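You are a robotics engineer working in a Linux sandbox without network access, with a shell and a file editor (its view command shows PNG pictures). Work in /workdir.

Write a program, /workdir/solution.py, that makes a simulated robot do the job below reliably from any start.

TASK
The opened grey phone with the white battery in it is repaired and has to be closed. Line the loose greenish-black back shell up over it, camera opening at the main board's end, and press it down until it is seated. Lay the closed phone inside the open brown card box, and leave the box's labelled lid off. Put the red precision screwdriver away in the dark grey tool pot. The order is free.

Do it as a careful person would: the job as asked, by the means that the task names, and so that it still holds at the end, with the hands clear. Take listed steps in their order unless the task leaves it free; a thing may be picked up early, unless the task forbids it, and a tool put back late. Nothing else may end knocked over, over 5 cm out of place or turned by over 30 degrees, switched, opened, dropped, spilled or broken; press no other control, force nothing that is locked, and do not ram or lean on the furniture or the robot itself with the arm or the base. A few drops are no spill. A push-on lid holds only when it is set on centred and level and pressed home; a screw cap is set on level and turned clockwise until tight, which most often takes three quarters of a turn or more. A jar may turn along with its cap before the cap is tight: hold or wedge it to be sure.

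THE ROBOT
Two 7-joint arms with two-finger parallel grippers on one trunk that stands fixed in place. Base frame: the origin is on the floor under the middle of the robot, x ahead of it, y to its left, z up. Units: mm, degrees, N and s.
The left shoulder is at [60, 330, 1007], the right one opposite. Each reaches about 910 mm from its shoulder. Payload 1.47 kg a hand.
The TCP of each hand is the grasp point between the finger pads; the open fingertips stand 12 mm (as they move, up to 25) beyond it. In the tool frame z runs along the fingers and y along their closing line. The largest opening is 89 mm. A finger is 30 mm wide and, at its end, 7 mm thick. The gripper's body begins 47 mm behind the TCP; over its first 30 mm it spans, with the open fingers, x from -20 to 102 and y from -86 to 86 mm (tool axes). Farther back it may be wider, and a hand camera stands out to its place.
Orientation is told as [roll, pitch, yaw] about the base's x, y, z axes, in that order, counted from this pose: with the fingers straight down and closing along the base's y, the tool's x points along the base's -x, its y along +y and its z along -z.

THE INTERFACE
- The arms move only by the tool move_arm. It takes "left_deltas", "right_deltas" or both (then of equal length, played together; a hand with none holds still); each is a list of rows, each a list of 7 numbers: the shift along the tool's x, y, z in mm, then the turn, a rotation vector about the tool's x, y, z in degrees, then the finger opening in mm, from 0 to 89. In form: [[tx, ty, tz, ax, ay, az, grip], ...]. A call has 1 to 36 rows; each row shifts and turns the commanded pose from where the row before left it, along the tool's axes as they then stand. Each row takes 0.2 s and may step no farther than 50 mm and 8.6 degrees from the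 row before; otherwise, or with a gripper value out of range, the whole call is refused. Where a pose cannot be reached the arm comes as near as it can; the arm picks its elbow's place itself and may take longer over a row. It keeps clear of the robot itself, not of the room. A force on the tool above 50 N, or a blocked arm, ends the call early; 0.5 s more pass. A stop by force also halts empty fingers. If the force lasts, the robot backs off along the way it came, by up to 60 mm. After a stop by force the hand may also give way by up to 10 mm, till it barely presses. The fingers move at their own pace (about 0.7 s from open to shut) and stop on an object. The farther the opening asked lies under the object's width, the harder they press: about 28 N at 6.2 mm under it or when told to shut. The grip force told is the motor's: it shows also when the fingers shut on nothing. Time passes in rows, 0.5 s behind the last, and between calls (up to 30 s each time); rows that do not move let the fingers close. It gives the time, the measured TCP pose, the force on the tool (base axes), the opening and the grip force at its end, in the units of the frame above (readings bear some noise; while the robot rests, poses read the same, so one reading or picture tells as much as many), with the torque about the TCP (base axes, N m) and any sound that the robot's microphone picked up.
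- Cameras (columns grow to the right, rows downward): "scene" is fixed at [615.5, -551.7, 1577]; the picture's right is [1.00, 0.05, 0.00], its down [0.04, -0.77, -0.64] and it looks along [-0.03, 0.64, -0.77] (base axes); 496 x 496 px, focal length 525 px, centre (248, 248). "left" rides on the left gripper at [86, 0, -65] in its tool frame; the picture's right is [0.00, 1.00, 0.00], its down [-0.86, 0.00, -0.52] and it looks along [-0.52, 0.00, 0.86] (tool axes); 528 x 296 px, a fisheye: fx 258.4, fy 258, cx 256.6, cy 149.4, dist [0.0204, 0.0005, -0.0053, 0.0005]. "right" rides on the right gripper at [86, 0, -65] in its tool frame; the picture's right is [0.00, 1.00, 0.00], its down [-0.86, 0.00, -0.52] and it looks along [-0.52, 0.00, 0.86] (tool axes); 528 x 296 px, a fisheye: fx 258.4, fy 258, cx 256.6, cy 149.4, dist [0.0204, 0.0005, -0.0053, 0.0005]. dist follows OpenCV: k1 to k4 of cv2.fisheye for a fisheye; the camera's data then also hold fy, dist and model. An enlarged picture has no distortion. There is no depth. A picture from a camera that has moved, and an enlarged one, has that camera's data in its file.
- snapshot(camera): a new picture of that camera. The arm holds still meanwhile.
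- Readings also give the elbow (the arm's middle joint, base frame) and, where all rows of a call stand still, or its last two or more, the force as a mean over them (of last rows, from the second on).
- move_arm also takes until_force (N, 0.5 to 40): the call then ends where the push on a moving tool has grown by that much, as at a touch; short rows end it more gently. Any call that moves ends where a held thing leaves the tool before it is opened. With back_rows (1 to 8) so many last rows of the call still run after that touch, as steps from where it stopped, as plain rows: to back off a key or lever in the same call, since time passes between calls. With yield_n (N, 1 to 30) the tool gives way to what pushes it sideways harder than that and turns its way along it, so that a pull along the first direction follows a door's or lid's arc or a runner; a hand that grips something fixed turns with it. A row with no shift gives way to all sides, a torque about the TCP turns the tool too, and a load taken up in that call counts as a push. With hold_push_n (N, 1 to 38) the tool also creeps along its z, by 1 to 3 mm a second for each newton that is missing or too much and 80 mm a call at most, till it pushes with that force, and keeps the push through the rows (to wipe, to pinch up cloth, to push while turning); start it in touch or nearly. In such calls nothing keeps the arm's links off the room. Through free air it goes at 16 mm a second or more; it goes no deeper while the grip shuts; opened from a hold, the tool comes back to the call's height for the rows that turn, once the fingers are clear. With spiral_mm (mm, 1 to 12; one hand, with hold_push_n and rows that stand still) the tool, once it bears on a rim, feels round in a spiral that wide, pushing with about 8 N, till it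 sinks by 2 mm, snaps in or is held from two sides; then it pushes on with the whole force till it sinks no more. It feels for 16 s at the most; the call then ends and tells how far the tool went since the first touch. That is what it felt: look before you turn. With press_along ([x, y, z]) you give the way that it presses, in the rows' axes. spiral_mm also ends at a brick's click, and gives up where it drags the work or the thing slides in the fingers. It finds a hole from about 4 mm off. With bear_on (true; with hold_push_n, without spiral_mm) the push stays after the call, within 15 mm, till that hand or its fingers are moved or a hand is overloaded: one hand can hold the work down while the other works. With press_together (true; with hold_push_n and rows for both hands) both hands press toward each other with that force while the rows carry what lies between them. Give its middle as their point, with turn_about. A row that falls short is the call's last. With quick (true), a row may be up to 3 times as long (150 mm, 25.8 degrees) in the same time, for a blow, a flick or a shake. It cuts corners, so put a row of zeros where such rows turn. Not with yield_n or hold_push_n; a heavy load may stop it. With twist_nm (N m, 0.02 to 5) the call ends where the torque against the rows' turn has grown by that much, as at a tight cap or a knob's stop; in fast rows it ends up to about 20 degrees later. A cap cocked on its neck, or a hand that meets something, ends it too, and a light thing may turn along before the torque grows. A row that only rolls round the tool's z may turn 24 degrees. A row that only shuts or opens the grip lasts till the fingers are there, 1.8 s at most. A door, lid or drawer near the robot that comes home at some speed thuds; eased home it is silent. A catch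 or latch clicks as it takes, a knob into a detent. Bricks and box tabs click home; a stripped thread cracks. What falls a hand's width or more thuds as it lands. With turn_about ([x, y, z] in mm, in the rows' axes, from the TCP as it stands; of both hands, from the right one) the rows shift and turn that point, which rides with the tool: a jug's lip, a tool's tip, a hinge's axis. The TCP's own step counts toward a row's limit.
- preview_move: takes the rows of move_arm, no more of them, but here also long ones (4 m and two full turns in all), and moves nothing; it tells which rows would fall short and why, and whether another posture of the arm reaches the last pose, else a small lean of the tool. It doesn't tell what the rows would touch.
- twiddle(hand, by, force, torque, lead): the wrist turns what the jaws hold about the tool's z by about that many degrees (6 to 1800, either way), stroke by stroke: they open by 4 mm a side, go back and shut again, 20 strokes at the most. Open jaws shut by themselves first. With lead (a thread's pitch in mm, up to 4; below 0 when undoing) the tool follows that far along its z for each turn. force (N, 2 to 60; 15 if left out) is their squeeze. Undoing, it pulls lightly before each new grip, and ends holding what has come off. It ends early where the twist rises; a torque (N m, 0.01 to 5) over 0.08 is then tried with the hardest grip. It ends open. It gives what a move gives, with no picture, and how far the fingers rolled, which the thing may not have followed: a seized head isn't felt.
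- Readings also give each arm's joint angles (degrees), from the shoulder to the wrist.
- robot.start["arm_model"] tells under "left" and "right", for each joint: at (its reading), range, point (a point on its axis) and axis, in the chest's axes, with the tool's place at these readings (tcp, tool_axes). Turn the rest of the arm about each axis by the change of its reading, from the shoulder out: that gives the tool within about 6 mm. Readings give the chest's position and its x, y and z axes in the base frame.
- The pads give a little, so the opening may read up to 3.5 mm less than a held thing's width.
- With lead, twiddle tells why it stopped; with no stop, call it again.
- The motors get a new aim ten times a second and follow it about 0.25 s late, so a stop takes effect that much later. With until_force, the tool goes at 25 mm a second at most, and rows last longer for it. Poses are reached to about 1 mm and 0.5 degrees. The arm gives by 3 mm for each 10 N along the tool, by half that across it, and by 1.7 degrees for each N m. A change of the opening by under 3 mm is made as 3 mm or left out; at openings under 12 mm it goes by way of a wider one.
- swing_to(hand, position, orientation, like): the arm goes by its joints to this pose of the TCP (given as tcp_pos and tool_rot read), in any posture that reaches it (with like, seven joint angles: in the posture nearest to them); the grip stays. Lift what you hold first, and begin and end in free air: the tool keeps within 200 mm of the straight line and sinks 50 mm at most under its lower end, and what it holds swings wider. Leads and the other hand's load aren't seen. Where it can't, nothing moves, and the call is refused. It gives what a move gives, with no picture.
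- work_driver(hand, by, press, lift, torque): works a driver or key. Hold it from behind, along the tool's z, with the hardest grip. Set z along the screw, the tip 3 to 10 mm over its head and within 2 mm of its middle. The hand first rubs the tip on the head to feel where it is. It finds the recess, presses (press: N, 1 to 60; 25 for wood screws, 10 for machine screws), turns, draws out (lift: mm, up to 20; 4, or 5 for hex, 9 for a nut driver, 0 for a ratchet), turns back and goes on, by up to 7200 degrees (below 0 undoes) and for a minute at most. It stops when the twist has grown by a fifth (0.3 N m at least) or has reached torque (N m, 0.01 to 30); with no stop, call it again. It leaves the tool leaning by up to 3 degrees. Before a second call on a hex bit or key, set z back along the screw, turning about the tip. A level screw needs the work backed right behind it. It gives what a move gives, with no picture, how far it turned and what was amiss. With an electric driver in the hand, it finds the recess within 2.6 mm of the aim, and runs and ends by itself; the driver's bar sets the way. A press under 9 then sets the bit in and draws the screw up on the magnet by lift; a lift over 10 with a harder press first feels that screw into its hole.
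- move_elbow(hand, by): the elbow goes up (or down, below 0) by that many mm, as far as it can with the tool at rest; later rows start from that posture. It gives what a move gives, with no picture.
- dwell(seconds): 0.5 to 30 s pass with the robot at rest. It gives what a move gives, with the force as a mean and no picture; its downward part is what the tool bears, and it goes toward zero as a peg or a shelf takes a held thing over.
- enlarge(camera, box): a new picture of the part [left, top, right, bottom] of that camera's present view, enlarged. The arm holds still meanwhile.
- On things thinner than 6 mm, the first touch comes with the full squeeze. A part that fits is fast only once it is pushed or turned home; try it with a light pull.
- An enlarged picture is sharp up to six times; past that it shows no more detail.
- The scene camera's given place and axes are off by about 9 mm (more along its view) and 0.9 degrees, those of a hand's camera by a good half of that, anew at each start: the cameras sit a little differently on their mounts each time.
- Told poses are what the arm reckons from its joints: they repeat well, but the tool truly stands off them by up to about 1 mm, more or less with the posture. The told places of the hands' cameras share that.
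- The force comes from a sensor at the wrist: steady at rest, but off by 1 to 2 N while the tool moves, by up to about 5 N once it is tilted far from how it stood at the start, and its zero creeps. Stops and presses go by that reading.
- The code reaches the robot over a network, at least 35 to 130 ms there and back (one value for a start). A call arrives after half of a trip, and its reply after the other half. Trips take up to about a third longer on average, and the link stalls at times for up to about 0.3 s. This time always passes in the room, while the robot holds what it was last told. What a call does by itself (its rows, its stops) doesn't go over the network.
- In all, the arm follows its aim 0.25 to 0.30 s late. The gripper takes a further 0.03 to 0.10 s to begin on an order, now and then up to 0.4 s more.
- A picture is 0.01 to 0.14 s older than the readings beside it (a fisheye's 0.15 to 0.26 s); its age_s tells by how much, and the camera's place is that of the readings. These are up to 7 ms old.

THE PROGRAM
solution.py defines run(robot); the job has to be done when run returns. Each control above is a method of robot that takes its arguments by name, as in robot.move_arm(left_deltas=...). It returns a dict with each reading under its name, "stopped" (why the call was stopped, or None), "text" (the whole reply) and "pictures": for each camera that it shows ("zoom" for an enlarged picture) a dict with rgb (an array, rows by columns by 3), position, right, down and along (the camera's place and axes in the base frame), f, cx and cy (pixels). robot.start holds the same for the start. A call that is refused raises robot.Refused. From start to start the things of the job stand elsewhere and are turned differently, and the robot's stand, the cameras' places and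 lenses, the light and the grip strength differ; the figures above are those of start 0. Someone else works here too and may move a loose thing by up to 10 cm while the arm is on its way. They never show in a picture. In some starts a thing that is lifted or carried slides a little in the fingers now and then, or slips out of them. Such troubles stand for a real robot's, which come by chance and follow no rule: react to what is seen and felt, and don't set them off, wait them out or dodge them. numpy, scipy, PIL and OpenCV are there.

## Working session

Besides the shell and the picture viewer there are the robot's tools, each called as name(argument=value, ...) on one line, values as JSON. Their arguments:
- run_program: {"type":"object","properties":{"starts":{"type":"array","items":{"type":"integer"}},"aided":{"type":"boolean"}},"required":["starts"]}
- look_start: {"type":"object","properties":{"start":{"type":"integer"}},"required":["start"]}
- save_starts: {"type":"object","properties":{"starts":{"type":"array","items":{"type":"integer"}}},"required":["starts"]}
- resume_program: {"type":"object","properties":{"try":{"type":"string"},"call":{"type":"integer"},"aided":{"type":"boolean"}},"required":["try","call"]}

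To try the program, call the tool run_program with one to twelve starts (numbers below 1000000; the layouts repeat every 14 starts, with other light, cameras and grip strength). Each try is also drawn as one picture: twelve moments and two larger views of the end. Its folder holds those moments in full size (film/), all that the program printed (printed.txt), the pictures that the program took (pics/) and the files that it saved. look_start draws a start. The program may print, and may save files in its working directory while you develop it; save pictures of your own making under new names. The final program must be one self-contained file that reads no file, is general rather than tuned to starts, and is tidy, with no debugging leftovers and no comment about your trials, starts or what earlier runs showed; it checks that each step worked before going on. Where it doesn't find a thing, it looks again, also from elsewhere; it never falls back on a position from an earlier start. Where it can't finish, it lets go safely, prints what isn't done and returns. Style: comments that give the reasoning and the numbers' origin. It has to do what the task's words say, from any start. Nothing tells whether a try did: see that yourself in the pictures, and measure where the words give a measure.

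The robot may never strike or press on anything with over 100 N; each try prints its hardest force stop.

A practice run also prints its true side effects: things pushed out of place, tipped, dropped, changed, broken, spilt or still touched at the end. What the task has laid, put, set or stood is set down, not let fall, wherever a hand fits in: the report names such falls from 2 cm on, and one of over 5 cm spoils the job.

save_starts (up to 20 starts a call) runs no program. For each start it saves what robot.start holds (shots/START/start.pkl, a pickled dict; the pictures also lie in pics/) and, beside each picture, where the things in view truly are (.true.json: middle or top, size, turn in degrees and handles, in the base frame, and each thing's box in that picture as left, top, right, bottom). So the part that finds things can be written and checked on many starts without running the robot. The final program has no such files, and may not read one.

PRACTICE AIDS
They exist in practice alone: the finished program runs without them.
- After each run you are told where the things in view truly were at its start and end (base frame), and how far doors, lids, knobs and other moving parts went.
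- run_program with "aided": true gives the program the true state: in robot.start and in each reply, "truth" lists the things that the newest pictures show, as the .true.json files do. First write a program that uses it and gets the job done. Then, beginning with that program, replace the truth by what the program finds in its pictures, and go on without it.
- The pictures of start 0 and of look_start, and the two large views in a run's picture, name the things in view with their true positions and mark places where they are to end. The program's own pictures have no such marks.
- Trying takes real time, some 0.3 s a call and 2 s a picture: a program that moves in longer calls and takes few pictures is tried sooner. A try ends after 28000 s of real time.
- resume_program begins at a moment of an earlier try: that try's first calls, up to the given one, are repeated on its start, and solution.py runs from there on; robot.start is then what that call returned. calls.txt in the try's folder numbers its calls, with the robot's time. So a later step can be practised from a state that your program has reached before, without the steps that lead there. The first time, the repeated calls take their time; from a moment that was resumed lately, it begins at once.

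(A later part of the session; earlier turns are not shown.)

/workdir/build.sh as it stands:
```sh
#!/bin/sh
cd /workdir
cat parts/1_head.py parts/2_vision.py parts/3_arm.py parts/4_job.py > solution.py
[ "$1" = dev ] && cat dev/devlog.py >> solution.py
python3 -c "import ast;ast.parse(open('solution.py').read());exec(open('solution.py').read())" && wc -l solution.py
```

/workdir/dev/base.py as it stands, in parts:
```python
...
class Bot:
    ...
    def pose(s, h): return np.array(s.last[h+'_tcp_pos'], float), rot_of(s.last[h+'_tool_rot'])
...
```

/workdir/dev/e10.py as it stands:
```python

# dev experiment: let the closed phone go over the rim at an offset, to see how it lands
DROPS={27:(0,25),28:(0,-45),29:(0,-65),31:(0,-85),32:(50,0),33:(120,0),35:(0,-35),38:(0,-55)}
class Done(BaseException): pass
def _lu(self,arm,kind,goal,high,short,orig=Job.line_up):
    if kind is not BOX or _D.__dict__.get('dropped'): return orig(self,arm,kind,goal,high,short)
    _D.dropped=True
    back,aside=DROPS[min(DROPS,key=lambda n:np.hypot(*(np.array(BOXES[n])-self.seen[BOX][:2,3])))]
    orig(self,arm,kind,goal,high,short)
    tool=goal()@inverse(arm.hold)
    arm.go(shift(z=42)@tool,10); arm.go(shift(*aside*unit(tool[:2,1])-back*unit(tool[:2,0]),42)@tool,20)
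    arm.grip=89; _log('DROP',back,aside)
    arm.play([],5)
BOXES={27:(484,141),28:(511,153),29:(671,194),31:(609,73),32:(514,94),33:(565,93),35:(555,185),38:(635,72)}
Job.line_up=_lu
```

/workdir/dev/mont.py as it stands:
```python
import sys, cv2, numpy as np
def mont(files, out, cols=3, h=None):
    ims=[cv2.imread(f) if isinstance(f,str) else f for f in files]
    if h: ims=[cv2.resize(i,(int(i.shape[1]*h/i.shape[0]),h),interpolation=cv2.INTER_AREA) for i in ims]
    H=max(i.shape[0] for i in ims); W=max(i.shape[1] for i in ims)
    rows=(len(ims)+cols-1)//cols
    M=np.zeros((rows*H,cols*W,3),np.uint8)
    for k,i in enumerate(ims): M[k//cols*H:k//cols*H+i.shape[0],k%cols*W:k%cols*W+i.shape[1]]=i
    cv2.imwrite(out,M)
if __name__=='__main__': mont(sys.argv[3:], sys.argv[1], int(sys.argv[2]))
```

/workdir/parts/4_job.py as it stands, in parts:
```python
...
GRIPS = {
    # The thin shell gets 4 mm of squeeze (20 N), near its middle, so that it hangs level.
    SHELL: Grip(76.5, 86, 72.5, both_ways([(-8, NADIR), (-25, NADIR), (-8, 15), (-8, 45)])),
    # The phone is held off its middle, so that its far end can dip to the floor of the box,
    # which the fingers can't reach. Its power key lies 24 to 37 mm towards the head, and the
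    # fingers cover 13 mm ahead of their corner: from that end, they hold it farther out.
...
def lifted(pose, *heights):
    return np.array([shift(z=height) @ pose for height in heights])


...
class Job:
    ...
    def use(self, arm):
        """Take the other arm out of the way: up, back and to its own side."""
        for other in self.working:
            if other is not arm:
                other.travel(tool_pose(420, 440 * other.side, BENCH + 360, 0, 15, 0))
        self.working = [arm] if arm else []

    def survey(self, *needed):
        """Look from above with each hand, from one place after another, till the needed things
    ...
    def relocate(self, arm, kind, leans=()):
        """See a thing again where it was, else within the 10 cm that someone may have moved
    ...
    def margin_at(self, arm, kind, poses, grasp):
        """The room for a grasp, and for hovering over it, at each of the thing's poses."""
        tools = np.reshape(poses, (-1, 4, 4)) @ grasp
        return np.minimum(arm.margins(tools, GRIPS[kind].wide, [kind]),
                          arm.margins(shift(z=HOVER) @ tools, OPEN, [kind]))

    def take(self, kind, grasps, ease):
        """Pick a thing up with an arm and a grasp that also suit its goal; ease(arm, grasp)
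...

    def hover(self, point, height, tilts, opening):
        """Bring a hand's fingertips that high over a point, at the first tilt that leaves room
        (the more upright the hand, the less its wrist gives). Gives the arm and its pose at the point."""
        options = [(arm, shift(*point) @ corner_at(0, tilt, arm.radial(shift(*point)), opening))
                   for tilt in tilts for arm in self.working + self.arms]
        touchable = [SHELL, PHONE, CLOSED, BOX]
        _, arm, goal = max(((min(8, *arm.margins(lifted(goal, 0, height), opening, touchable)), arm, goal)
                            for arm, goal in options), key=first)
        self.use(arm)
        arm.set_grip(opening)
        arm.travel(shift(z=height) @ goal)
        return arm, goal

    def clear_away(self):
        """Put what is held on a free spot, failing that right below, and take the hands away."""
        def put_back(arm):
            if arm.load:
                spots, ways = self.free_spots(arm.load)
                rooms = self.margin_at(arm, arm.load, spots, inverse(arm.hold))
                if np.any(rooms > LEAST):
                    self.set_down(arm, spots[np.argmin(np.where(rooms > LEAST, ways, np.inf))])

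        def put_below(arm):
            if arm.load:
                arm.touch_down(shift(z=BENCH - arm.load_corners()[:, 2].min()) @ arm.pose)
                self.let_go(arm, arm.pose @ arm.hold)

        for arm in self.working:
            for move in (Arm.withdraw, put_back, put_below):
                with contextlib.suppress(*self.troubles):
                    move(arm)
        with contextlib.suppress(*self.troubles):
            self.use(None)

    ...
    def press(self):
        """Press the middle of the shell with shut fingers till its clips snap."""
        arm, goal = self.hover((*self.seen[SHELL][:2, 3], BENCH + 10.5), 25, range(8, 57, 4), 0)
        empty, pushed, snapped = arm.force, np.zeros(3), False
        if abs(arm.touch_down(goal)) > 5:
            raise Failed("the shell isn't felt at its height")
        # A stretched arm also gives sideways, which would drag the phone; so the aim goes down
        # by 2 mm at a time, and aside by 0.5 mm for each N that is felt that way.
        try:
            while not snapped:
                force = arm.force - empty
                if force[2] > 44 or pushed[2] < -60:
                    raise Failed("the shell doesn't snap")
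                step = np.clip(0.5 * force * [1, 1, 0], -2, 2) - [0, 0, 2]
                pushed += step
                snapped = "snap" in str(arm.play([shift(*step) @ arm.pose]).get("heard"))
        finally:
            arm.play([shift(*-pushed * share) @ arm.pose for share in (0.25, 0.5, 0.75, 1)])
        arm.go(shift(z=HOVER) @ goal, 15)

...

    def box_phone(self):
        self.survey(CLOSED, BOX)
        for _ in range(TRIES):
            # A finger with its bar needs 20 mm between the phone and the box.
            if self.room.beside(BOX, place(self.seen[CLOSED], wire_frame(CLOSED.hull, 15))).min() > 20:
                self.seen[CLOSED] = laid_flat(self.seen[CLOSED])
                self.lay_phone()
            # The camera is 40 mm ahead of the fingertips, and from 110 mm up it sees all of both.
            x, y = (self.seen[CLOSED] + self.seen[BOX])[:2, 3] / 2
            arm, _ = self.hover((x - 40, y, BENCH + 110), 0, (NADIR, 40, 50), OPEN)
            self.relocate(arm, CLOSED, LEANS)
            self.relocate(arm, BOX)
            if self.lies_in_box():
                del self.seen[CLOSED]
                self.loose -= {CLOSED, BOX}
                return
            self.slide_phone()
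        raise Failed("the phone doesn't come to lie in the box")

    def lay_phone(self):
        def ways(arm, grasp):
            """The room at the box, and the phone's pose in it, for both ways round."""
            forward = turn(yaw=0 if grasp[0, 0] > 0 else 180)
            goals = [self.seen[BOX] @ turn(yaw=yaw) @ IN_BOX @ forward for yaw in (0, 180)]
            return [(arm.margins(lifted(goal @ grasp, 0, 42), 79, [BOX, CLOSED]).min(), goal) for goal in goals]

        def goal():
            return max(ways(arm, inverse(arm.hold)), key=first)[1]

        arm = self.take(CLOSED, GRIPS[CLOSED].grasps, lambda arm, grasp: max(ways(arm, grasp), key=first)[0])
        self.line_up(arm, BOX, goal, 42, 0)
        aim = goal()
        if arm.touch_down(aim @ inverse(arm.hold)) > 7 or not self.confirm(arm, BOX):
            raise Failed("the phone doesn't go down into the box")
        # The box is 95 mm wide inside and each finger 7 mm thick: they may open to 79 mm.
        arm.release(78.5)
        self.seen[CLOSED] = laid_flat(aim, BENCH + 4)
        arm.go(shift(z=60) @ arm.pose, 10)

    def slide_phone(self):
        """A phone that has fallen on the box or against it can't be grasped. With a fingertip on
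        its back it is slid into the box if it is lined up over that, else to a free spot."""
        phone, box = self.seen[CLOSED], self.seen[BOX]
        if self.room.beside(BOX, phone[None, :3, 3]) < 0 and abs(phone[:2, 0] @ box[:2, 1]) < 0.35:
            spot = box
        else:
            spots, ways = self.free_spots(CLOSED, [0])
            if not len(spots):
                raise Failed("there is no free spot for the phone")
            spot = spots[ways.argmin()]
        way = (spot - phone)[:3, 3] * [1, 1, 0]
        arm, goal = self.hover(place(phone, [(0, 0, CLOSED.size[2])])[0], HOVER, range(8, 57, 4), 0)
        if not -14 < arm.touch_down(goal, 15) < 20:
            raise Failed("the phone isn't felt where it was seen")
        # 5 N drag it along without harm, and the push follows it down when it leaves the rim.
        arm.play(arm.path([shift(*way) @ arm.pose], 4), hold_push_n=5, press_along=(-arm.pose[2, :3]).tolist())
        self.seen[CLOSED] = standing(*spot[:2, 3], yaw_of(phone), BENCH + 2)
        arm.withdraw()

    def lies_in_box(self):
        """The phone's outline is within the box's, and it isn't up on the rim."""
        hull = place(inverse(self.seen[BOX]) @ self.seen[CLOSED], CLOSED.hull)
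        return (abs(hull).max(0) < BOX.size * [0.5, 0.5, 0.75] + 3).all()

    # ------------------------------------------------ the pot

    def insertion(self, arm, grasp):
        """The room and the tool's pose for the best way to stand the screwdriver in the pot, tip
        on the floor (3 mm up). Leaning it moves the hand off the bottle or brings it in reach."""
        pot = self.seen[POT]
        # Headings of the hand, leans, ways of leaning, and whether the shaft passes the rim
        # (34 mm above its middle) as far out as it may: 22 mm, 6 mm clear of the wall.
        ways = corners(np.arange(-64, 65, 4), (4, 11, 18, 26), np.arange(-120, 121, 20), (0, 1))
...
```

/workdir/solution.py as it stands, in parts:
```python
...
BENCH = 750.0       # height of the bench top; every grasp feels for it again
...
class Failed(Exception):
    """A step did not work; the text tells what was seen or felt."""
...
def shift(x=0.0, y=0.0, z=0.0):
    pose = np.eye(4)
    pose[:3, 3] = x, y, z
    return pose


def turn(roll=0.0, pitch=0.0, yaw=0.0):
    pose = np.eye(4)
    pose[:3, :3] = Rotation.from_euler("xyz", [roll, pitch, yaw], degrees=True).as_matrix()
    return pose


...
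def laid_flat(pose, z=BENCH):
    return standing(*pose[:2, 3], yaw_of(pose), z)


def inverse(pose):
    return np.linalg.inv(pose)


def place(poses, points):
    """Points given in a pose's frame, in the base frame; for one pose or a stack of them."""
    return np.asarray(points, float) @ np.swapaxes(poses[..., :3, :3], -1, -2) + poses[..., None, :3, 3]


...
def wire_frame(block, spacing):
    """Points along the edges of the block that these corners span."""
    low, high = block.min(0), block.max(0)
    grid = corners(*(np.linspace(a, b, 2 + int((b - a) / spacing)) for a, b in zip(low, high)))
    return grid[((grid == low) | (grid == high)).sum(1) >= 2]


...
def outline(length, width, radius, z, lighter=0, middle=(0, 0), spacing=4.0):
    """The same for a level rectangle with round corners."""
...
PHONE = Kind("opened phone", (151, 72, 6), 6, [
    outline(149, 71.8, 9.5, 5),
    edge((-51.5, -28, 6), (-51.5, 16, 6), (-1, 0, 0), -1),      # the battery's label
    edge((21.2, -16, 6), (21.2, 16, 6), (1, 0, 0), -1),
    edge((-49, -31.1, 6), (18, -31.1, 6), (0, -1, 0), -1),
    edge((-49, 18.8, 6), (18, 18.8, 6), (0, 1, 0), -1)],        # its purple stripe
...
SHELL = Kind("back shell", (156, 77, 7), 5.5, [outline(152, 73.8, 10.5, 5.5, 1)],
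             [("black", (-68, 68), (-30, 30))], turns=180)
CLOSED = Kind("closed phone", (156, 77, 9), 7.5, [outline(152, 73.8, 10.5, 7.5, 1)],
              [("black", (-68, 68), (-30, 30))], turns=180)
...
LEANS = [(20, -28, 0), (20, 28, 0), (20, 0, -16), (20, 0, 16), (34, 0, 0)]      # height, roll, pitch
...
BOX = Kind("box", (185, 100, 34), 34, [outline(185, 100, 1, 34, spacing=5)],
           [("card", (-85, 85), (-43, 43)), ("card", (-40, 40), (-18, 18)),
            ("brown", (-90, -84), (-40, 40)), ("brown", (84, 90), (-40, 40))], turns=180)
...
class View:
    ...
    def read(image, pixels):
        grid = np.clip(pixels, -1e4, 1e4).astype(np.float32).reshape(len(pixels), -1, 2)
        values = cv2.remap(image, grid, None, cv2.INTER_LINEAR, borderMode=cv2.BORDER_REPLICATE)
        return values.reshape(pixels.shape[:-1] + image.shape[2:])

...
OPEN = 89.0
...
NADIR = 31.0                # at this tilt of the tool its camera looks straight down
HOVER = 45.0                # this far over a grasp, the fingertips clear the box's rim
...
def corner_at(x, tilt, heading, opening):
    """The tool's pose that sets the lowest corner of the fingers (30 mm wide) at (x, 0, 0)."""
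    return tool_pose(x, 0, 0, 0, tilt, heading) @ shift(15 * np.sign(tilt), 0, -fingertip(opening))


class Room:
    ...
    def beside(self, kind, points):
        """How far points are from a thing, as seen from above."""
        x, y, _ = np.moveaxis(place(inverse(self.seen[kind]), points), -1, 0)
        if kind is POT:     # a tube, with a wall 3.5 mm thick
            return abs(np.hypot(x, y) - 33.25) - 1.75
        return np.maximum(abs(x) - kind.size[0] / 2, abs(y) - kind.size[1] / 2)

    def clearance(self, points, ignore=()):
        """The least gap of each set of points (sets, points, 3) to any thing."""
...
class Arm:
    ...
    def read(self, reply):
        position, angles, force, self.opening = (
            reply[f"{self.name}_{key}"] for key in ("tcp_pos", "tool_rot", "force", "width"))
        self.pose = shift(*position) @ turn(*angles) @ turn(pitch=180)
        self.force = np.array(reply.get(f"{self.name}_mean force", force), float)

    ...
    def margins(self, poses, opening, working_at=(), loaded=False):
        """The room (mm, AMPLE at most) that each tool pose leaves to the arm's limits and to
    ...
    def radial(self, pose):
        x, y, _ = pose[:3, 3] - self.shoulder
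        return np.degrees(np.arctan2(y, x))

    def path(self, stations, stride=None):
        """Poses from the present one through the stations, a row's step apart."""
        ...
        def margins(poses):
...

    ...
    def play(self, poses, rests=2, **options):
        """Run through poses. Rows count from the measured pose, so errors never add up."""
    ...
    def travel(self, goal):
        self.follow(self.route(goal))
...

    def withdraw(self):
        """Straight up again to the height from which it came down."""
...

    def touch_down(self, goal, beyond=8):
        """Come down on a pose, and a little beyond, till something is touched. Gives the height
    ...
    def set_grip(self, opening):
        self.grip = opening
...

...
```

View /workdir/viz/m1.jpg

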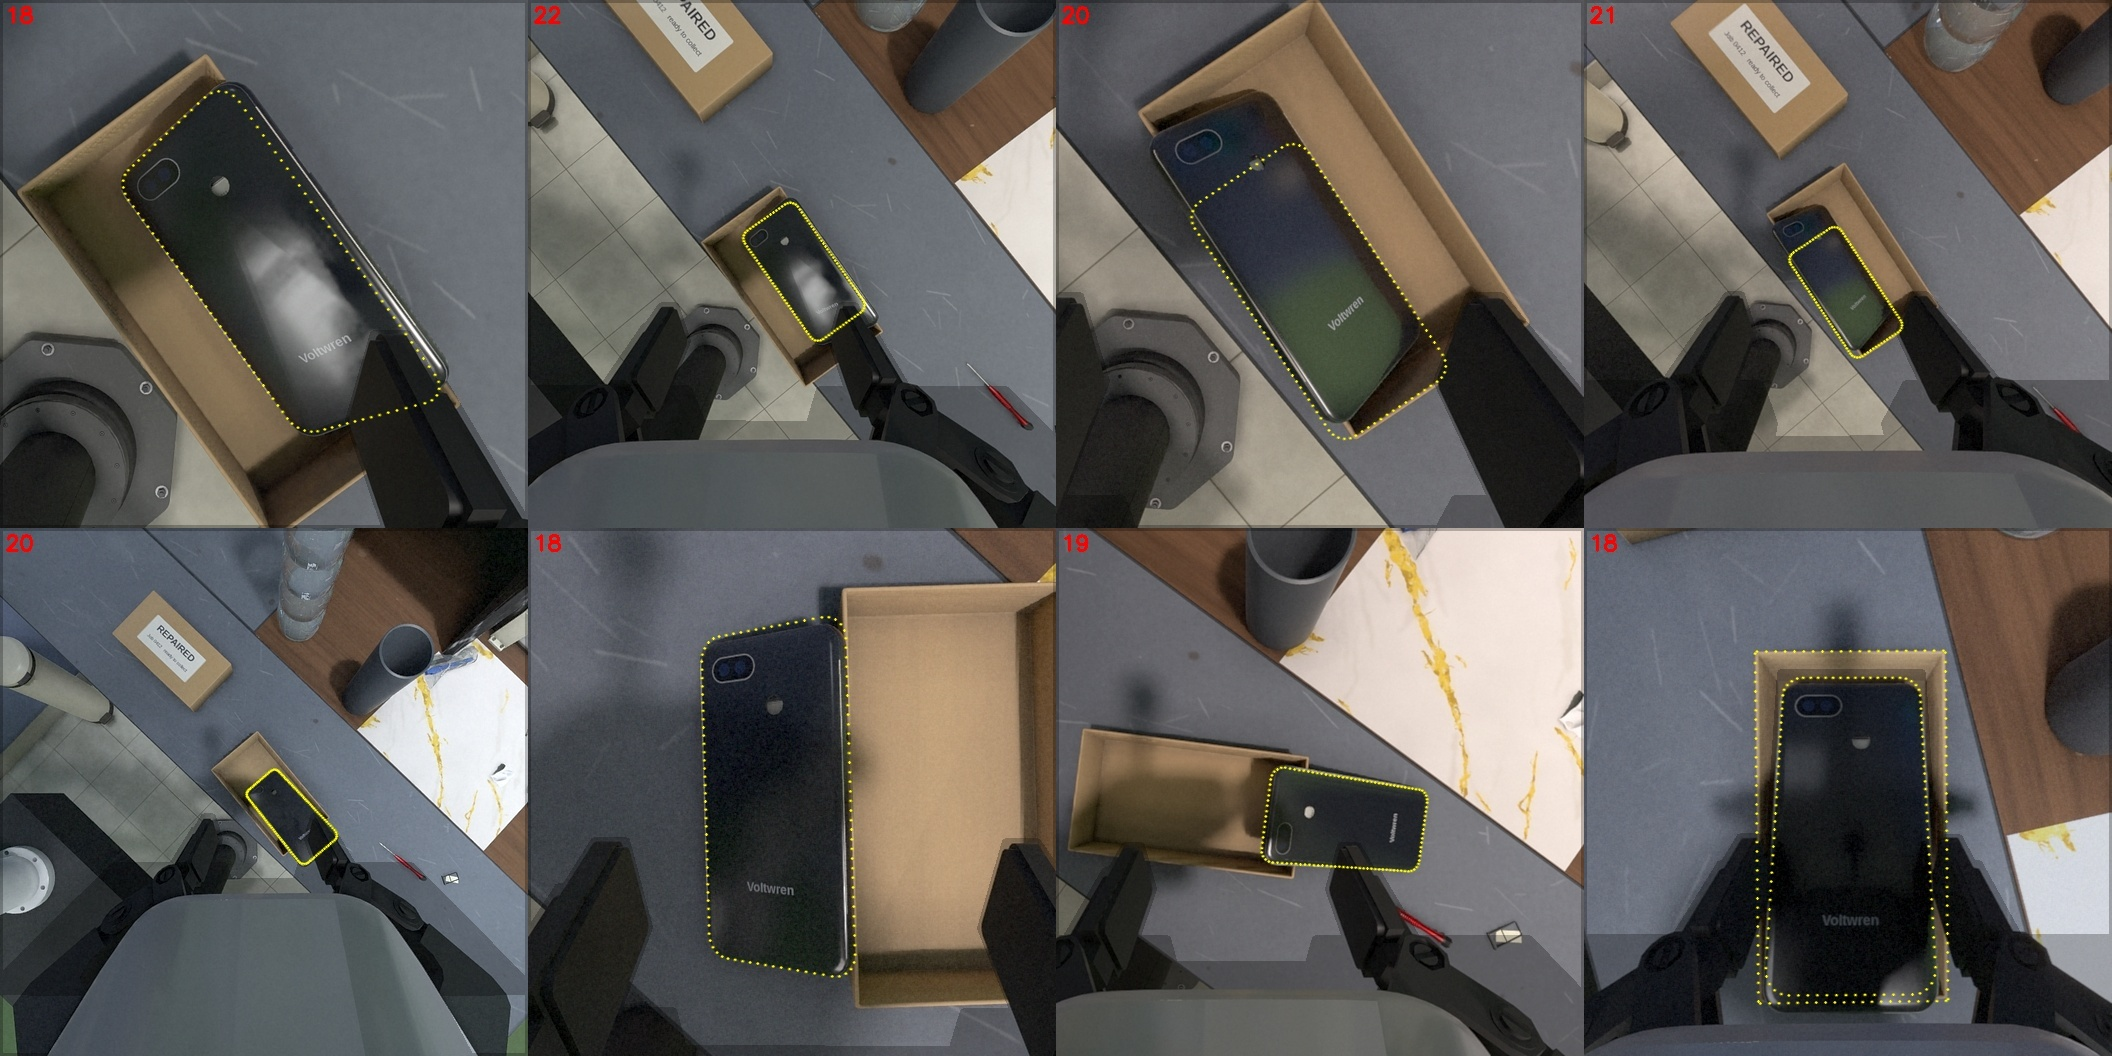

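```bash
cd /workdir && python3 - <<'E'
p='parts/4_job.py'; s=open(p).read()
i=s.index('    def hover('); j=s.index('    def clear_away(')
s=s[:i]+'''    def hover(self, point, height, tilts, opening, short=0):
        """Bring a hand's fingertips that high over a point, or short of it, at the first tilt
        that leaves room. Gives the arm, and its pose when lowered by that height."""
        options = [(arm, shift(*point) @ turn(yaw=arm.radial(shift(*point))) @ corner_at(-short, tilt, 0, opening))
                   for tilt in tilts for arm in self.working + self.arms]
        touchable = [SHELL, PHONE, CLOSED, BOX]
        _, arm, goal = max(((min(8, *arm.margins(lifted(goal, 0, height), opening, touchable)), arm, goal)
                            for arm, goal in options), key=first)
        self.use(arm)
        arm.set_grip(opening)
        arm.travel(shift(z=height) @ goal)
        return arm, goal

    def shove(self, start, end):
        """Push with shut fingertips, slowly and level, from one point to another."""
        arm, goal = self.hover(start, HOVER, range(0, 57, 8), 0)
        if arm.touch_down(goal, 0) > 3:
            raise Failed("there is no room for a finger beside the phone")
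        # The phone slides at 2 N; what takes 10 N is jammed.
        arm.play(arm.path([shift(*end - start) @ goal], 4), until_force=10)
        arm.withdraw()

'''+s[j:]
s=s.replace('''        arm, goal = self.hover((*self.seen[SHELL][:2, 3], BENCH + 10.5), 25, range(8, 57, 4), 0)
''','''        # The more upright the hand, the less its wrist gives.
        arm, goal = self.hover((*self.seen[SHELL][:2, 3], BENCH + 10.5), 25, range(8, 57, 4), 0)
''')
i=s.index('    def box_phone('); j=s.index('    def lay_phone(')
s=s[:i]+'''    def box_phone(self):
        self.survey(CLOSED, BOX)
        steps = [self.lay_phone]
        # A finger with its bar needs 20 mm. Nearer to the box than that, the phone has fallen there.
        if self.room.beside(BOX, place(self.seen[CLOSED], wire_frame(CLOSED.hull, 15))).min() < 20:
            self.inspect_box()
            steps = [self.sweep_rim, self.push_clear, self.lay_phone]
        for step in steps:
            step()
            self.inspect_box()
            # It is in when its outline is within the box's, and it isn't up on the rim.
            hull = place(inverse(self.seen[BOX]) @ self.seen[CLOSED], CLOSED.hull)
            if (abs(hull).max(0) < BOX.size * [0.5, 0.5, 0.75] + 2).all():
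                del self.seen[CLOSED]
                self.loose -= {CLOSED, BOX}
                return
        raise Failed("the phone doesn't lie in the box")

    def inspect_box(self):
        """See the phone and the box from above; from 150 mm up the fingers hide neither."""
        x, y = (self.seen[CLOSED] + self.seen[BOX])[:2, 3] / 2
        arm, _ = self.hover((x, y, BENCH + 150), 0, (NADIR, 40, 50), OPEN, 60)
        self.relocate(arm, CLOSED, LEANS)
        self.relocate(arm, BOX)

'''+s[j:]
s=s.replace('''        arm = self.take(CLOSED, GRIPS[CLOSED].grasps,''','''        self.seen[CLOSED] = laid_flat(self.seen[CLOSED])
        arm = self.take(CLOSED, GRIPS[CLOSED].grasps,''')
i=s.index('    def slide_phone('); j=s.index('    # ------------------------------------------------ the pot')
s=s[:i]+'''    def sweep_rim(self):
        """Pass a finger 2 mm over each wall that the phone may lean on, towards the side on
        which the phone's middle is. That pushes its raised edge off the rim."""
        box = self.seen[BOX]
        phone = inverse(box) @ self.seen[CLOSED]
        beyond = abs(phone[:2, 3]) - BOX.size[:2] / 2
        for axis in (0, 1):
            side, wall = np.sign(phone[axis, 3]), BOX.size[axis] / 2
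            spans = side * place(phone, CLOSED.hull)[:, axis]
            # The finger starts 35 mm off the phone: its own half, and the error of a leaning outline.
            if beyond.max() < 0 and spans.max() > wall:
                stops = spans.max() + 35, wall - 8
            elif 0 <= beyond[axis] == beyond.max():
                stops = spans.min() - 35, wall + 8
            else:
                continue
            points = np.array([[*phone[:2, 3], BENCH - box[2, 3] + BOX.size[2] + 2]] * 2)
            points[:, axis] = side * np.array(stops)
            self.shove(*place(box, points))

    def push_clear(self):
        """Push a phone that lies flat against the box along its length, till the fingers fit round it."""
        phone = laid_flat(self.seen[CLOSED])
        ways = np.arange(-180, 181, 10)
        spots = np.array([phone @ shift(way) for way in ways])
        rooms = np.max([self.margin_at(arm, CLOSED, spots, grasp)
                        for arm in self.arms for grasp in GRIPS[CLOSED].grasps], axis=0)
        gaps = self.room.clearance(place(spots, wire_frame(CLOSED.hull, 15)), [CLOSED])
        # It may graze the box, and go 25 mm nearer to the bench's edge than any thing's middle is.
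        front = min(pose[0, 3] for pose in self.seen.values()) - 25
        ways = ways[(rooms > 6) & (gaps > -8) & (spots[:, 0, 3] > front)]
        if self.room.beside(BOX, phone[None, :3, 3]) < 0 or not len(ways):
            raise Failed("the phone can't be pushed clear of the box")
        way = min(ways, key=abs)
        if way:
            end = -np.sign(way) * CLOSED.size[0] / 2
            self.shove(*place(phone, [(end - np.sign(way) * 30, 0, 1.5), (end + way, 0, 1.5)]))
            self.seen[CLOSED] = phone @ shift(way)

'''+s[j:]
open(p,'w').write(s)
E
./build.sh dev; cat dev/e10.py >> solution.py; cat runs/020_start27/calls.txt | sed -n 62,68p | cut -c1-150
```

```text
1367 solution.py
62 123.8 s enlarge
63 125.5 s move_arm
64 127.0 s move_arm
65 128.8 s move_arm
66 130.1 s move_arm
67 134.6 s move_arm
68 138.1 s move_arm
```

run_program(starts=[27,28,29,31,32,33], aided=true)

```text
start 27: the program ran to its end; ended at 338 s after 167 calls; force stops 0; side effects: none; picture: runs/021_start27/film.png
truly, at the start (base frame, mm): opened grey phone middle [765.0, -79.0, 753.0], turned -90.0 degrees; brown card job box top [484.0, 141.0, 752.0], turned -94.0 degrees; red precision screwdriver middle [594.0, -121.0, 754.0], turned 0.0 degrees; grey tool pot middle [767.0, 216.0, 790.0], turned -171.0 degrees; brown card job box middle [484.0, 141.0, 767.0], turned -94.0 degrees; blue bottle cap middle [788.0, 329.0, 1061.0], turned -50.0 degrees; brown card job box lid middle [580.0, 450.0, 758.0], turned -90.0 degrees; black back shell middle [640.0, -220.0, 754.0], turned -90.0 degrees; large water bottle middle [788.0, 329.0, 907.0], turned -50.0 degrees
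truly, at the end (base frame, mm): opened grey phone middle [491.0, 139.0, 757.0], turned -3.0 degrees; brown card job box top [484.0, 141.0, 752.0], turned -94.0 degrees; red precision screwdriver middle [764.0, 215.0, 796.0], turned 70.0 degrees; grey tool pot middle [767.0, 216.0, 790.0], turned -171.0 degrees; brown card job box lid middle [580.0, 450.0, 758.0], turned -90.0 degrees; blue bottle cap middle [788.0, 329.0, 1061.0], turned -50.0 degrees; large water bottle middle [788.0, 329.0, 907.0], turned -50.0 degrees
truly, parts that move: grey phone power key slides from 0 (shut) to 1 (open) mm: -0 at the start, -0 to -0 on the way, -0 at the end; black phone power key slides from 0 (shut) to 1 (open) mm: -0 at the start, -0 to -0 on the way, -0 at the end; watch bracelet end turns from 0 (shut) to 100 (open) degrees: -0 at the start, -0 to -0 on the way, -0 at the end; clear swing hood turns from 0 (shut) to 72 (open) degrees: -0 at the start, -0 to -0 on the way, -0 at the end
Done: close the phone. Trouble (lay the closed phone in the box): the closed phone has left the fingers. Trouble (lay the closed phone in the box): the phone can't be pushed clear of the box. Trouble (lay the closed phone in the box): the phone can't be pushed clear of the box. Trouble (lay the closed phone in the box): the phone can't be pushed clear of the box. Done: lay the closed phone in the box. Done: put the screwdriver in the pot. | 46 pics 481 s real

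start 28: the program ran to its end; ended at 314 s after 151 calls; force stops 0; side effects: none; picture: runs/021_start28/film.png
truly, at the start (base frame, mm): opened grey phone middle [765.0, -129.0, 753.0], turned -90.0 degrees; brown card job box top [511.0, 153.0, 752.0], turned 84.0 degrees; red precision screwdriver middle [594.0, -171.0, 754.0], turned 0.0 degrees; grey tool pot middle [874.0, 151.0, 790.0], turned 39.0 degrees; brown card job box middle [511.0, 153.0, 767.0], turned 84.0 degrees; blue bottle cap middle [788.0, 279.0, 1061.0], turned -50.0 degrees
truly, at the end (base frame, mm): opened grey phone middle [503.0, 152.0, 757.0], turned -7.0 degrees; brown card job box top [511.0, 153.0, 752.0], turned 84.0 degrees; red precision screwdriver middle [872.0, 143.0, 796.0], turned -105.0 degrees; grey tool pot middle [875.0, 150.0, 790.0], turned 39.0 degrees; brown card job box lid middle [580.0, 400.0, 758.0], turned -90.0 degrees; blue bottle cap middle [788.0, 279.0, 1061.0], turned -50.0 degrees; black main board middle [509.0, 201.0, 759.0], turned -7.0 degrees
truly, parts that move: grey phone power key slides from 0 (shut) to 1 (open) mm: -0 at the start, -0 to -0 on the way, -0 at the end; black phone power key slides from 0 (shut) to 1 (open) mm: -0 at the start, -0 to -0 on the way, -0 at the end; watch bracelet end turns from 0 (shut) to 100 (open) degrees: -0 at the start, -0 to -0 on the way, -0 at the end; clear swing hood turns from 0 (shut) to 72 (open) degrees: -0 at the start, -0 to -0 on the way, -0 at the end
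Done: close the phone. Trouble (lay the closed phone in the box): the closed phone has left the fingers. Trouble (lay the closed phone in the box): the phone can't be pushed clear of the box. Done: lay the closed phone in the box. Done: put the screwdriver in the pot. | 37 pics 467 s real

start 29: the program ran to its end; ended at 336 s after 168 calls; force stops 0; side effects: none; picture: runs/021_start29/film.png
truly, at the start (base frame, mm): opened grey phone middle [815.0, -29.0, 753.0], turned -90.0 degrees; brown card job box top [671.0, 194.0, 752.0], turned 76.0 degrees; red precision screwdriver middle [644.0, -71.0, 754.0], turned 0.0 degrees; grey tool pot middle [845.0, 226.0, 790.0], turned -53.0 degrees; brown card job box middle [671.0, 194.0, 767.0], turned 76.0 degrees
truly, at the end (base frame, mm): opened grey phone middle [681.0, 198.0, 757.0], turned 167.0 degrees; brown card job box top [679.0, 193.0, 752.0], turned 77.0 degrees; red precision screwdriver middle [848.0, 229.0, 796.0], turned -30.0 degrees; grey tool pot middle [845.0, 226.0, 790.0], turned -53.0 degrees; brown card job box lid middle [630.0, 500.0, 758.0], turned -90.0 degrees; blue bottle cap middle [838.0, 379.0, 1061.0], turned -50.0 degrees
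truly, parts that move: grey phone power key slides from 0 (shut) to 1 (open) mm: -0 at the start, -0 to -0 on the way, -0 at the end; blue phone power key slides from 0 (shut) to 1 (open) mm: -0 at the start, -0 to -0 on the way, -0 at the end; black phone power key slides from 0 (shut) to 1 (open) mm: -0 at the start, -0 to -0 on the way, -0 at the end; clear swing hood turns from 0 (shut) to 72 (open) degrees: -0 at the start, -0 to -0 on the way, -0 at the end
Done: close the phone. Trouble (lay the closed phone in the box): the closed phone has left the fingers. Done: lay the closed phone in the box. Done: put the screwdriver in the pot. | 43 pics 528 s real

start 31: the program ran to its end; ended at 320 s after 162 calls; force stops 0; side effects: none; picture: runs/021_start31/film.png
truly, at the start (base frame, mm): opened grey phone middle [765.0, -79.0, 753.0], turned -90.0 degrees; brown card job box top [609.0, 73.0, 752.0], turned -136.0 degrees; red precision screwdriver middle [594.0, -121.0, 754.0], turned 0.0 degrees; grey tool pot middle [869.0, 178.0, 790.0], turned 83.0 degrees; brown card job box middle [609.0, 73.0, 767.0], turned -136.0 degrees; blue bottle cap middle [788.0, 329.0, 1061.0], turned -50.0 degrees; large water bottle middle [788.0, 329.0, 907.0], turned -50.0 degrees; brown card job box lid middle [580.0, 450.0, 758.0], turned -90.0 degrees
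truly, at the end (base frame, mm): opened grey phone middle [617.0, 72.0, 757.0], turned -48.0 degrees; brown card job box top [614.0, 68.0, 752.0], turned -137.0 degrees; red precision screwdriver middle [867.0, 170.0, 796.0], turned -115.0 degrees; grey tool pot middle [869.0, 178.0, 790.0], turned 83.0 degrees; brown card job box lid middle [580.0, 450.0, 758.0], turned -90.0 degrees; blue bottle cap middle [788.0, 329.0, 1061.0], turned -50.0 degrees; large water bottle middle [788.0, 329.0, 907.0], turned -50.0 degrees
truly, parts that move: grey phone power key slides from 0 (shut) to 1 (open) mm: -0 at the start, -0 to -0 on the way, -0 at the end; black phone power key slides from 0 (shut) to 1 (open) mm: -0 at the start, -0 to -0 on the way, -0 at the end; watch bracelet end turns from 0 (shut) to 100 (open) degrees: -0 at the start, -0 to -0 on the way, -0 at the end; clear swing hood turns from 0 (shut) to 72 (open) degrees: -0 at the start, -0 to -0 on the way, -0 at the end
Done: close the phone. Trouble (lay the closed phone in the box): the closed phone has left the fingers. Done: lay the closed phone in the box. Done: put the screwdriver in the pot. | 43 pics 511 s real

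start 32: the program ran to its end; ended at 237 s after 115 calls; force stops 0; side effects: none; picture: runs/021_start32/film.png
truly, at the start (base frame, mm): opened grey phone middle [765.0, -129.0, 753.0], turned -90.0 degrees; brown card job box top [514.0, 94.0, 752.0], turned 84.0 degrees; red precision screwdriver middle [594.0, -171.0, 754.0], turned 0.0 degrees; grey tool pot middle [762.0, 96.0, 790.0], turned 156.0 degrees; brown card job box middle [514.0, 94.0, 767.0], turned 84.0 degrees
truly, at the end (base frame, mm): opened grey phone middle [513.0, 83.0, 757.0], turned -7.0 degrees; brown card job box top [514.0, 95.0, 752.0], turned 84.0 degrees; red precision screwdriver middle [763.0, 96.0, 796.0], turned 122.0 degrees; grey tool pot middle [763.0, 96.0, 790.0], turned 156.0 degrees; brown card job box lid middle [580.0, 400.0, 758.0], turned -90.0 degrees; blue bottle cap middle [788.0, 279.0, 1061.0], turned -50.0 degrees
truly, parts that move: grey phone power key slides from 0 (shut) to 1 (open) mm: -0 at the start, -0 to -0 on the way, -0 at the end; black phone power key slides from 0 (shut) to 1 (open) mm: -0 at the start, -0 to -0 on the way, -0 at the end; clear swing hood turns from 0 (shut) to 72 (open) degrees: -0 at the start, -0 to -0 on the way, -0 at the end; watch bracelet end turns from 0 (shut) to 100 (open) degrees: -0 at the start, -0 to -0 on the way, -0 at the end
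Done: close the phone. Trouble (lay the closed phone in the box): the closed phone has left the fingers. Done: lay the closed phone in the box. Done: put the screwdriver in the pot. | 31 pics 366 s real

start 33: the program ran to its end; ended at 270 s after 139 calls; force stops 0; side effects: none; picture: runs/021_start33/film.png
truly, at the start (base frame, mm): opened grey phone middle [765.0, -79.0, 753.0], turned -90.0 degrees; brown card job box top [565.0, 93.0, 752.0], turned -61.0 degrees; red precision screwdriver middle [594.0, -121.0, 754.0], turned 0.0 degrees; grey tool pot middle [753.0, 131.0, 790.0], turned 176.0 degrees; brown card job box middle [565.0, 93.0, 767.0], turned -61.0 degrees; black back shell middle [640.0, -220.0, 754.0], turned -90.0 degrees
truly, at the end (base frame, mm): opened grey phone middle [562.0, 98.0, 757.0], turned 27.0 degrees; brown card job box top [564.0, 95.0, 752.0], turned -61.0 degrees; red precision screwdriver middle [757.0, 126.0, 796.0], turned -87.0 degrees; grey tool pot middle [753.0, 132.0, 790.0], turned 176.0 degrees; brown card job box lid middle [580.0, 450.0, 758.0], turned -90.0 degrees; large water bottle middle [788.0, 329.0, 907.0], turned -50.0 degrees
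truly, parts that move: grey phone power key slides from 0 (shut) to 1 (open) mm: -0 at the start, -0 to -0 on the way, -0 at the end; black phone power key slides from 0 (shut) to 1 (open) mm: -0 at the start, -0 to -0 on the way, -0 at the end; watch bracelet end turns from 0 (shut) to 100 (open) degrees: -0 at the start, -0 to -0 on the way, -0 at the end; clear swing hood turns from 0 (shut) to 72 (open) degrees: -0 at the start, -0 to -0 on the way, -0 at the end
Done: close the phone. Trouble (lay the closed phone in the box): the closed phone has left the fingers. Done: lay the closed phone in the box. Done: put the screwdriver in the pot. | 38 pics 422 s real
```

```bash
cd /workdir && cp -r parts/* parts_v3/; for s in 27 28; do echo "=== $s"; sed -n '/DROP/,/Done: lay/p' runs/021_start$s/log.txt | grep -v -e travel -e joints -e grip| cut -c1-150 | head -48; done; grep -h overbox runs/021*/log.txt | cut -c1-120
```

```text
=== 27
132 DROP 0 25
Trouble (lay the closed phone in the box): the closed phone has left the fingers.
144  v16 find closed phone 0.67 c0.96 ring 0.00/0.00 (498.4 124.5 748.9 y87.6 t0)  T[504, 140, 776] y-3.0 t28 z[754.0, 797.0]
152  v17 find closed phone 0.35 c0.62 ring 0.00/0.00 (757.7 297.3 749.9 y127.8 t0)  T[504, 140, 776] y-3.0 t28 z[754.0, 797.0]
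158  v18 judge closed phone 0.51 c0.81 ring 0.00/0.00 (503.1 125.7 771.6 y87.2 t21)  T[504, 140, 776] y-3.0 t28 z[754.0, 797.0]
158  v19 find closed phone 0.87 c0.86 ring 0.32/0.00 (505.6 140.4 769.6 y87.0 t30)  T[504, 140, 776] y-3.0 t28 z[754.0, 797.0]
158  v20 judge box 0.95 c0.53 (484.6 142.2 745.4 y86.7 t0)  T[484, 141, 767] y-94.0 t0 z[750.0, 784.0]
174   #82 touch off [-0.   0.4  0.   0.  -0.1 -0.1] z 810.3 NO TOUCH
183  v21 judge closed phone 0.38 c0.77 ring 0.00/0.00 (502.4 138.3 763.4 y87.6 t33)  T[491, 139, 759] y-3.0 t0 z[756.0, 763.0]
183  v22 find closed phone 0.73 c0.80 ring 0.00/0.00 (493.7 162.2 769.2 y89.2 t14)  T[491, 139, 759] y-3.0 t0 z[756.0, 763.0]
183  v23 judge box 0.80 c0.36 (483.9 143.7 742.0 y87.2 t0)  T[484, 141, 767] y-94.0 t0 z[750.0, 784.0]
Trouble (lay the closed phone in the box): the phone can't be pushed clear of the box.
194  v24 judge closed phone 0.61 c0.81 ring 0.00/0.00 (490.9 164.6 751.0 y87.6 t0)  T[491, 139, 759] y-3.0 t0 z[756.0, 763.0]
194  v25 find closed phone 0.71 c0.80 ring 0.00/0.00 (494.8 159.7 770.2 y88.8 t14)  T[491, 139, 759] y-3.0 t0 z[756.0, 763.0]
194  v26 judge box 0.93 c0.41 (484.1 141.3 743.5 y86.7 t0)  T[484, 141, 767] y-94.0 t0 z[750.0, 784.0]
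209   #101 touch off [ 0.3 -0.8 -0.4 -0.1 -0.2  0. ] z 809.9 NO TOUCH
223   #107 touch off [ 0.6 -0.   0.   0.2  0.2  0.3] z 810.3 NO TOUCH
232  v27 judge closed phone 0.52 c0.82 ring 0.00/0.00 (494.0 156.3 750.9 y87.1 t0)  T[491, 139, 759] y-3.0 t0 z[756.0, 763.0]
232  v28 find closed phone 0.63 c0.83 ring 0.00/0.00 (490.3 164.8 748.7 y87.6 t0)  T[491, 139, 759] y-3.0 t0 z[756.0, 763.0]
232  v29 judge box 0.85 c0.41 (484.2 143.2 741.6 y87.2 t0)  T[484, 141, 767] y-94.0 t0 z[750.0, 784.0]
Trouble (lay the closed phone in the box): the phone can't be pushed clear of the box.
243  v30 judge closed phone 0.59 c0.80 ring 0.00/0.00 (491.2 164.1 751.4 y87.5 t0)  T[491, 139, 759] y-3.0 t0 z[756.0, 763.0]
243  v31 find closed phone 0.70 c0.85 ring 0.00/0.00 (491.2 163.6 750.6 y87.3 t0)  T[491, 139, 759] y-3.0 t0 z[756.0, 763.0]
243  v32 judge box 0.89 c0.41 (484.3 141.2 743.6 y86.6 t0)  T[484, 141, 767] y-94.0 t0 z[750.0, 784.0]
258   #126 touch off [ 0.3 -0.3 -0.4  0.2  0.1  0.1] z 809.9 NO TOUCH
268  v33 judge closed phone 0.59 c0.85 ring 0.00/0.00 (490.2 165.9 748.5 y88.1 t0)  T[491, 139, 759] y-3.0 t0 z[756.0, 763.0]
268  v34 find closed phone 0.64 c0.78 ring 0.00/0.00 (493.0 134.6 774.4 y89.2 t10)  T[491, 139, 759] y-3.0 t0 z[756.0, 763.0]
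268  v35 judge box 0.90 c0.49 (484.3 144.2 743.2 y87.3 t0)  T[484, 141, 767] y-94.0 t0 z[750.0, 784.0]
Trouble (lay the closed phone in the box): the phone can't be pushed clear of the box.
279  v36 judge closed phone 0.78 c0.89 ring 0.63/0.00 (490.2 138.6 751.1 y87.6 t0)  T[491, 139, 759] y-3.0 t0 z[756.0, 763.0]
279  v37 judge box 0.88 c0.46 (484.4 142.2 745.1 y86.6 t0)  T[484, 141, 767] y-94.0 t0 z[750.0, 784.0]
282  v38 judge closed phone 0.86 c0.90 ring 0.62/0.00 (489.8 139.7 753.7 y87.4 t0)  T[491, 139, 759] y-3.0 t0 z[756.0, 763.0]
282  v39 judge box 0.87 c0.44 (484.1 142.2 745.3 y86.6 t0)  T[484, 141, 767] y-94.0 t0 z[750.0, 784.0]
Done: lay the closed phone in the box.
=== 28
135 DROP 0 -45
Trouble (lay the closed phone in the box): the closed phone has left the fingers.
146  v16 find closed phone 0.49 c0.97 ring 0.00/0.00 (483.9 157.9 769.4 y85.4 t28)  T[491, 155, 776] y-6.0 t28 z[755.0, 797.0]
154  v17 find closed phone 0.32 c0.82 ring 0.00/0.00 (679.5 156.4 750.1 y90.0 t0)  T[491, 155, 776] y-6.0 t28 z[755.0, 797.0]
161  v18 find closed phone 0.70 c0.74 ring 0.00/0.00 (485.8 165.0 750.5 y84.3 t0)  T[491, 155, 776] y-6.0 t28 z[755.0, 797.0]
167  v19 find closed phone 0.45 c1.00 ring 0.00/0.00 (879.1 -575.4 769.0 y170.7 t16)  T[491, 155, 776] y-6.0 t28 z[755.0, 797.0]
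173  v20 judge closed phone 0.77 c0.93 ring 0.02/0.00 (488.0 158.2 775.8 y83.7 t31)  T[491, 155, 776] y-6.0 t28 z[755.0, 797.0]
173  v21 judge box 0.98 c0.61 (510.5 154.6 745.8 y83.6 t0)  T[511, 153, 767] y84.0 t0 z[750.0, 784.0]
183   #88 touch off [ 0.9 -0.2  0.2  0.4 -0.1 -0.1] z 810.5 NO TOUCH
192  v22 judge closed phone 0.38 c0.85 ring 0.00/0.00 (488.1 157.2 751.1 y83.1 t0)  T[503, 152, 759] y-7.0 t0 z[756.0, 763.0]
192  v23 find closed phone 0.71 c0.78 ring 0.00/0.00 (503.9 187.8 749.7 y86.0 t0)  T[503, 152, 759] y-7.0 t0 z[756.0, 763.0]
192  v24 judge box 0.84 c0.44 (510.1 155.0 747.2 y83.6 t0)  T[511, 153, 767] y84.0 t0 z[750.0, 784.0]
Trouble (lay the closed phone in the box): the phone can't be pushed clear of the box.
205  v25 judge closed phone 0.44 c0.73 ring 0.00/0.00 (503.2 177.9 765.2 y84.5 t7)  T[503, 152, 759] y-7.0 t0 z[756.0, 763.0]
205  v26 find closed phone 0.71 c0.81 ring 0.00/0.00 (505.3 177.1 750.1 y82.8 t0)  T[503, 152, 759] y-7.0 t0 z[756.0, 763.0]
205  v27 judge box 0.82 c0.43 (510.3 155.4 747.3 y83.6 t0)  T[511, 153, 767] y84.0 t0 z[750.0, 784.0]
220   #107 touch off [-0.4  0.4  0.2  0.  -0.1  0.1] z 810.5 NO TOUCH
230  v28 judge closed phone 0.62 c0.79 ring 0.00/0.00 (504.5 177.0 750.7 y83.7 t0)  T[503, 152, 759] y-7.0 t0 z[756.0, 763.0]
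230  v29 find closed phone 0.73 c0.83 ring 0.00/0.00 (502.1 157.2 750.4 y83.6 t0)  T[503, 152, 759] y-7.0 t0 z[756.0, 763.0]
230  v30 judge box 0.86 c0.47 (509.8 155.0 746.1 y84.3 t0)  T[511, 153, 767] y84.0 t0 z[750.0, 784.0]
Done: lay the closed phone in the box.
303  #152 travel r [684. 131. 945. -11.  72.  62.] n 32 m 15 top 945 overbox 0
311  #156 travel r [744. 202. 946.  10.  70.  15.] n 9 m 15 top 946 overbox 0
252  #124 travel r [ 553. -147.  801.   -0.    5.   34.] n 8 m 15 top 801 overbox 0
284  #139 travel l [770. 166. 949.  -0.  59.  -8.] n 28 m 13 top 949 overbox 0
291  #142 travel l [858. 154. 949.  -0.  59.  -8.] n 4 m 15 top 949 overbox 0
271  #140 travel r [691. -72. 801.  -0.   5.  15.] n 10 m 15 top 801 overbox 0
304  #155 travel l [744. 243. 947.  -0.  59.  -8.] n 40 m 15 top 947 overbox 16
315  #159 travel l [838. 229. 947.  -0.  50.  -8.] n 4 m 14 top 947 overbox 1
252  #133 travel r [ 642. -125.  801.   -0.    5.   14.] n 10 m 15 top 801 overbox 0
287  #149 travel l [776. 194. 946.  -0.  52. -12.] n 45 m 11 top 946 overbox 27
299  #153 travel l [862. 177. 946.  -0.  52. -12.] n 4 m 12 top 947 overbox 0
208  #102 travel r [667.  41. 946.   0.  59.  32.] n 25 m 15 top 946 overbox 0
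214  #106 travel r [748.  88. 946.   0.  59.  32.] n 4 m 15 top 947 overbox 0
240  #127 travel r [672.  81. 951.  -0.  52.  32.] n 25 m 15 top 951 overbox 3
247  #130 travel r [748. 129. 952.  -0.  50.  32.] n 4 m 14 top 952 overbox 0
```

```bash
cd /workdir && for s in 29 31 32 33; do grep -B4 "Done: lay" runs/021_start$s/log.txt | grep " v[0-9]" | cut -c1-150; done; python3 dev/mont.py viz/m1.jpg 3 runs/021_start27/v21.jpg runs/021_start27/v22.jpg runs/021_start27/v36.jpg runs/021_start28/v22.jpg runs/021_start28/v23.jpg runs/021_start28/v29.jpg
```

```text
241  v34 fit box 0.82 (678.0 193.5 748.5 y76.7 t0)  T[678, 193, 767] y77.0 t0 z[750.0, 784.0]
250  v35 judge closed phone 0.82 c0.90 ring 0.16/0.00 (682.7 199.6 753.7 y-103.1 t0)  T[681, 198, 759] y167.0 t0 z[756.0, 763.0]
250  v36 judge box 0.84 c0.59 (680.4 195.0 747.1 y77.0 t0)  T[679, 193, 767] y77.0 t0 z[750.0, 784.0]
233  v33 judge closed phone 0.63 c0.87 ring 0.69/0.00 (618.0 71.8 752.3 y41.9 t0)  T[617, 72, 759] y-48.0 t0 z[756.0, 763.0]
233  v34 find closed phone 0.81 c0.91 ring 0.35/0.00 (619.1 72.6 749.8 y41.9 t0)  T[617, 72, 759] y-48.0 t0 z[756.0, 763.0]
233  v35 judge box 0.82 c0.45 (614.5 68.9 745.1 y43.2 t0)  T[614, 68, 767] y-137.0 t0 z[750.0, 784.0]
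184  v21 judge closed phone 0.43 c0.74 ring 0.00/0.00 (506.8 48.8 751.0 y84.2 t0)  T[513, 83, 759] y-6.0 t0 z[756.0, 763.0]
184  v22 find closed phone 0.77 c0.93 ring 0.19/0.00 (510.8 84.9 748.9 y84.3 t0)  T[513, 83, 759] y-6.0 t0 z[756.0, 763.0]
184  v23 judge box 0.31 c0.22 (512.1 95.1 746.0 y84.2 t0)  T[514, 95, 767] y84.0 t0 z[750.0, 784.0]
184  v24 find box 0.73 c0.43 (511.9 93.9 748.1 y84.2 t0)  T[514, 95, 767] y84.0 t0 z[750.0, 784.0]
211  v31 fit box 0.98 (564.0 96.3 745.9 y119.2 t0)  T[564, 95, 767] y-61.0 t0 z[750.0, 784.0]
220  v32 judge closed phone 0.81 c0.87 ring 0.45/0.00 (561.8 99.4 752.8 y118.3 t0)  T[562, 98, 759] y28.0 t0 z[756.0, 763.0]
220  v33 judge box 0.88 c0.67 (564.5 97.4 745.0 y119.6 t0)  T[564, 95, 767] y-61.0 t0 z[750.0, 784.0]
```

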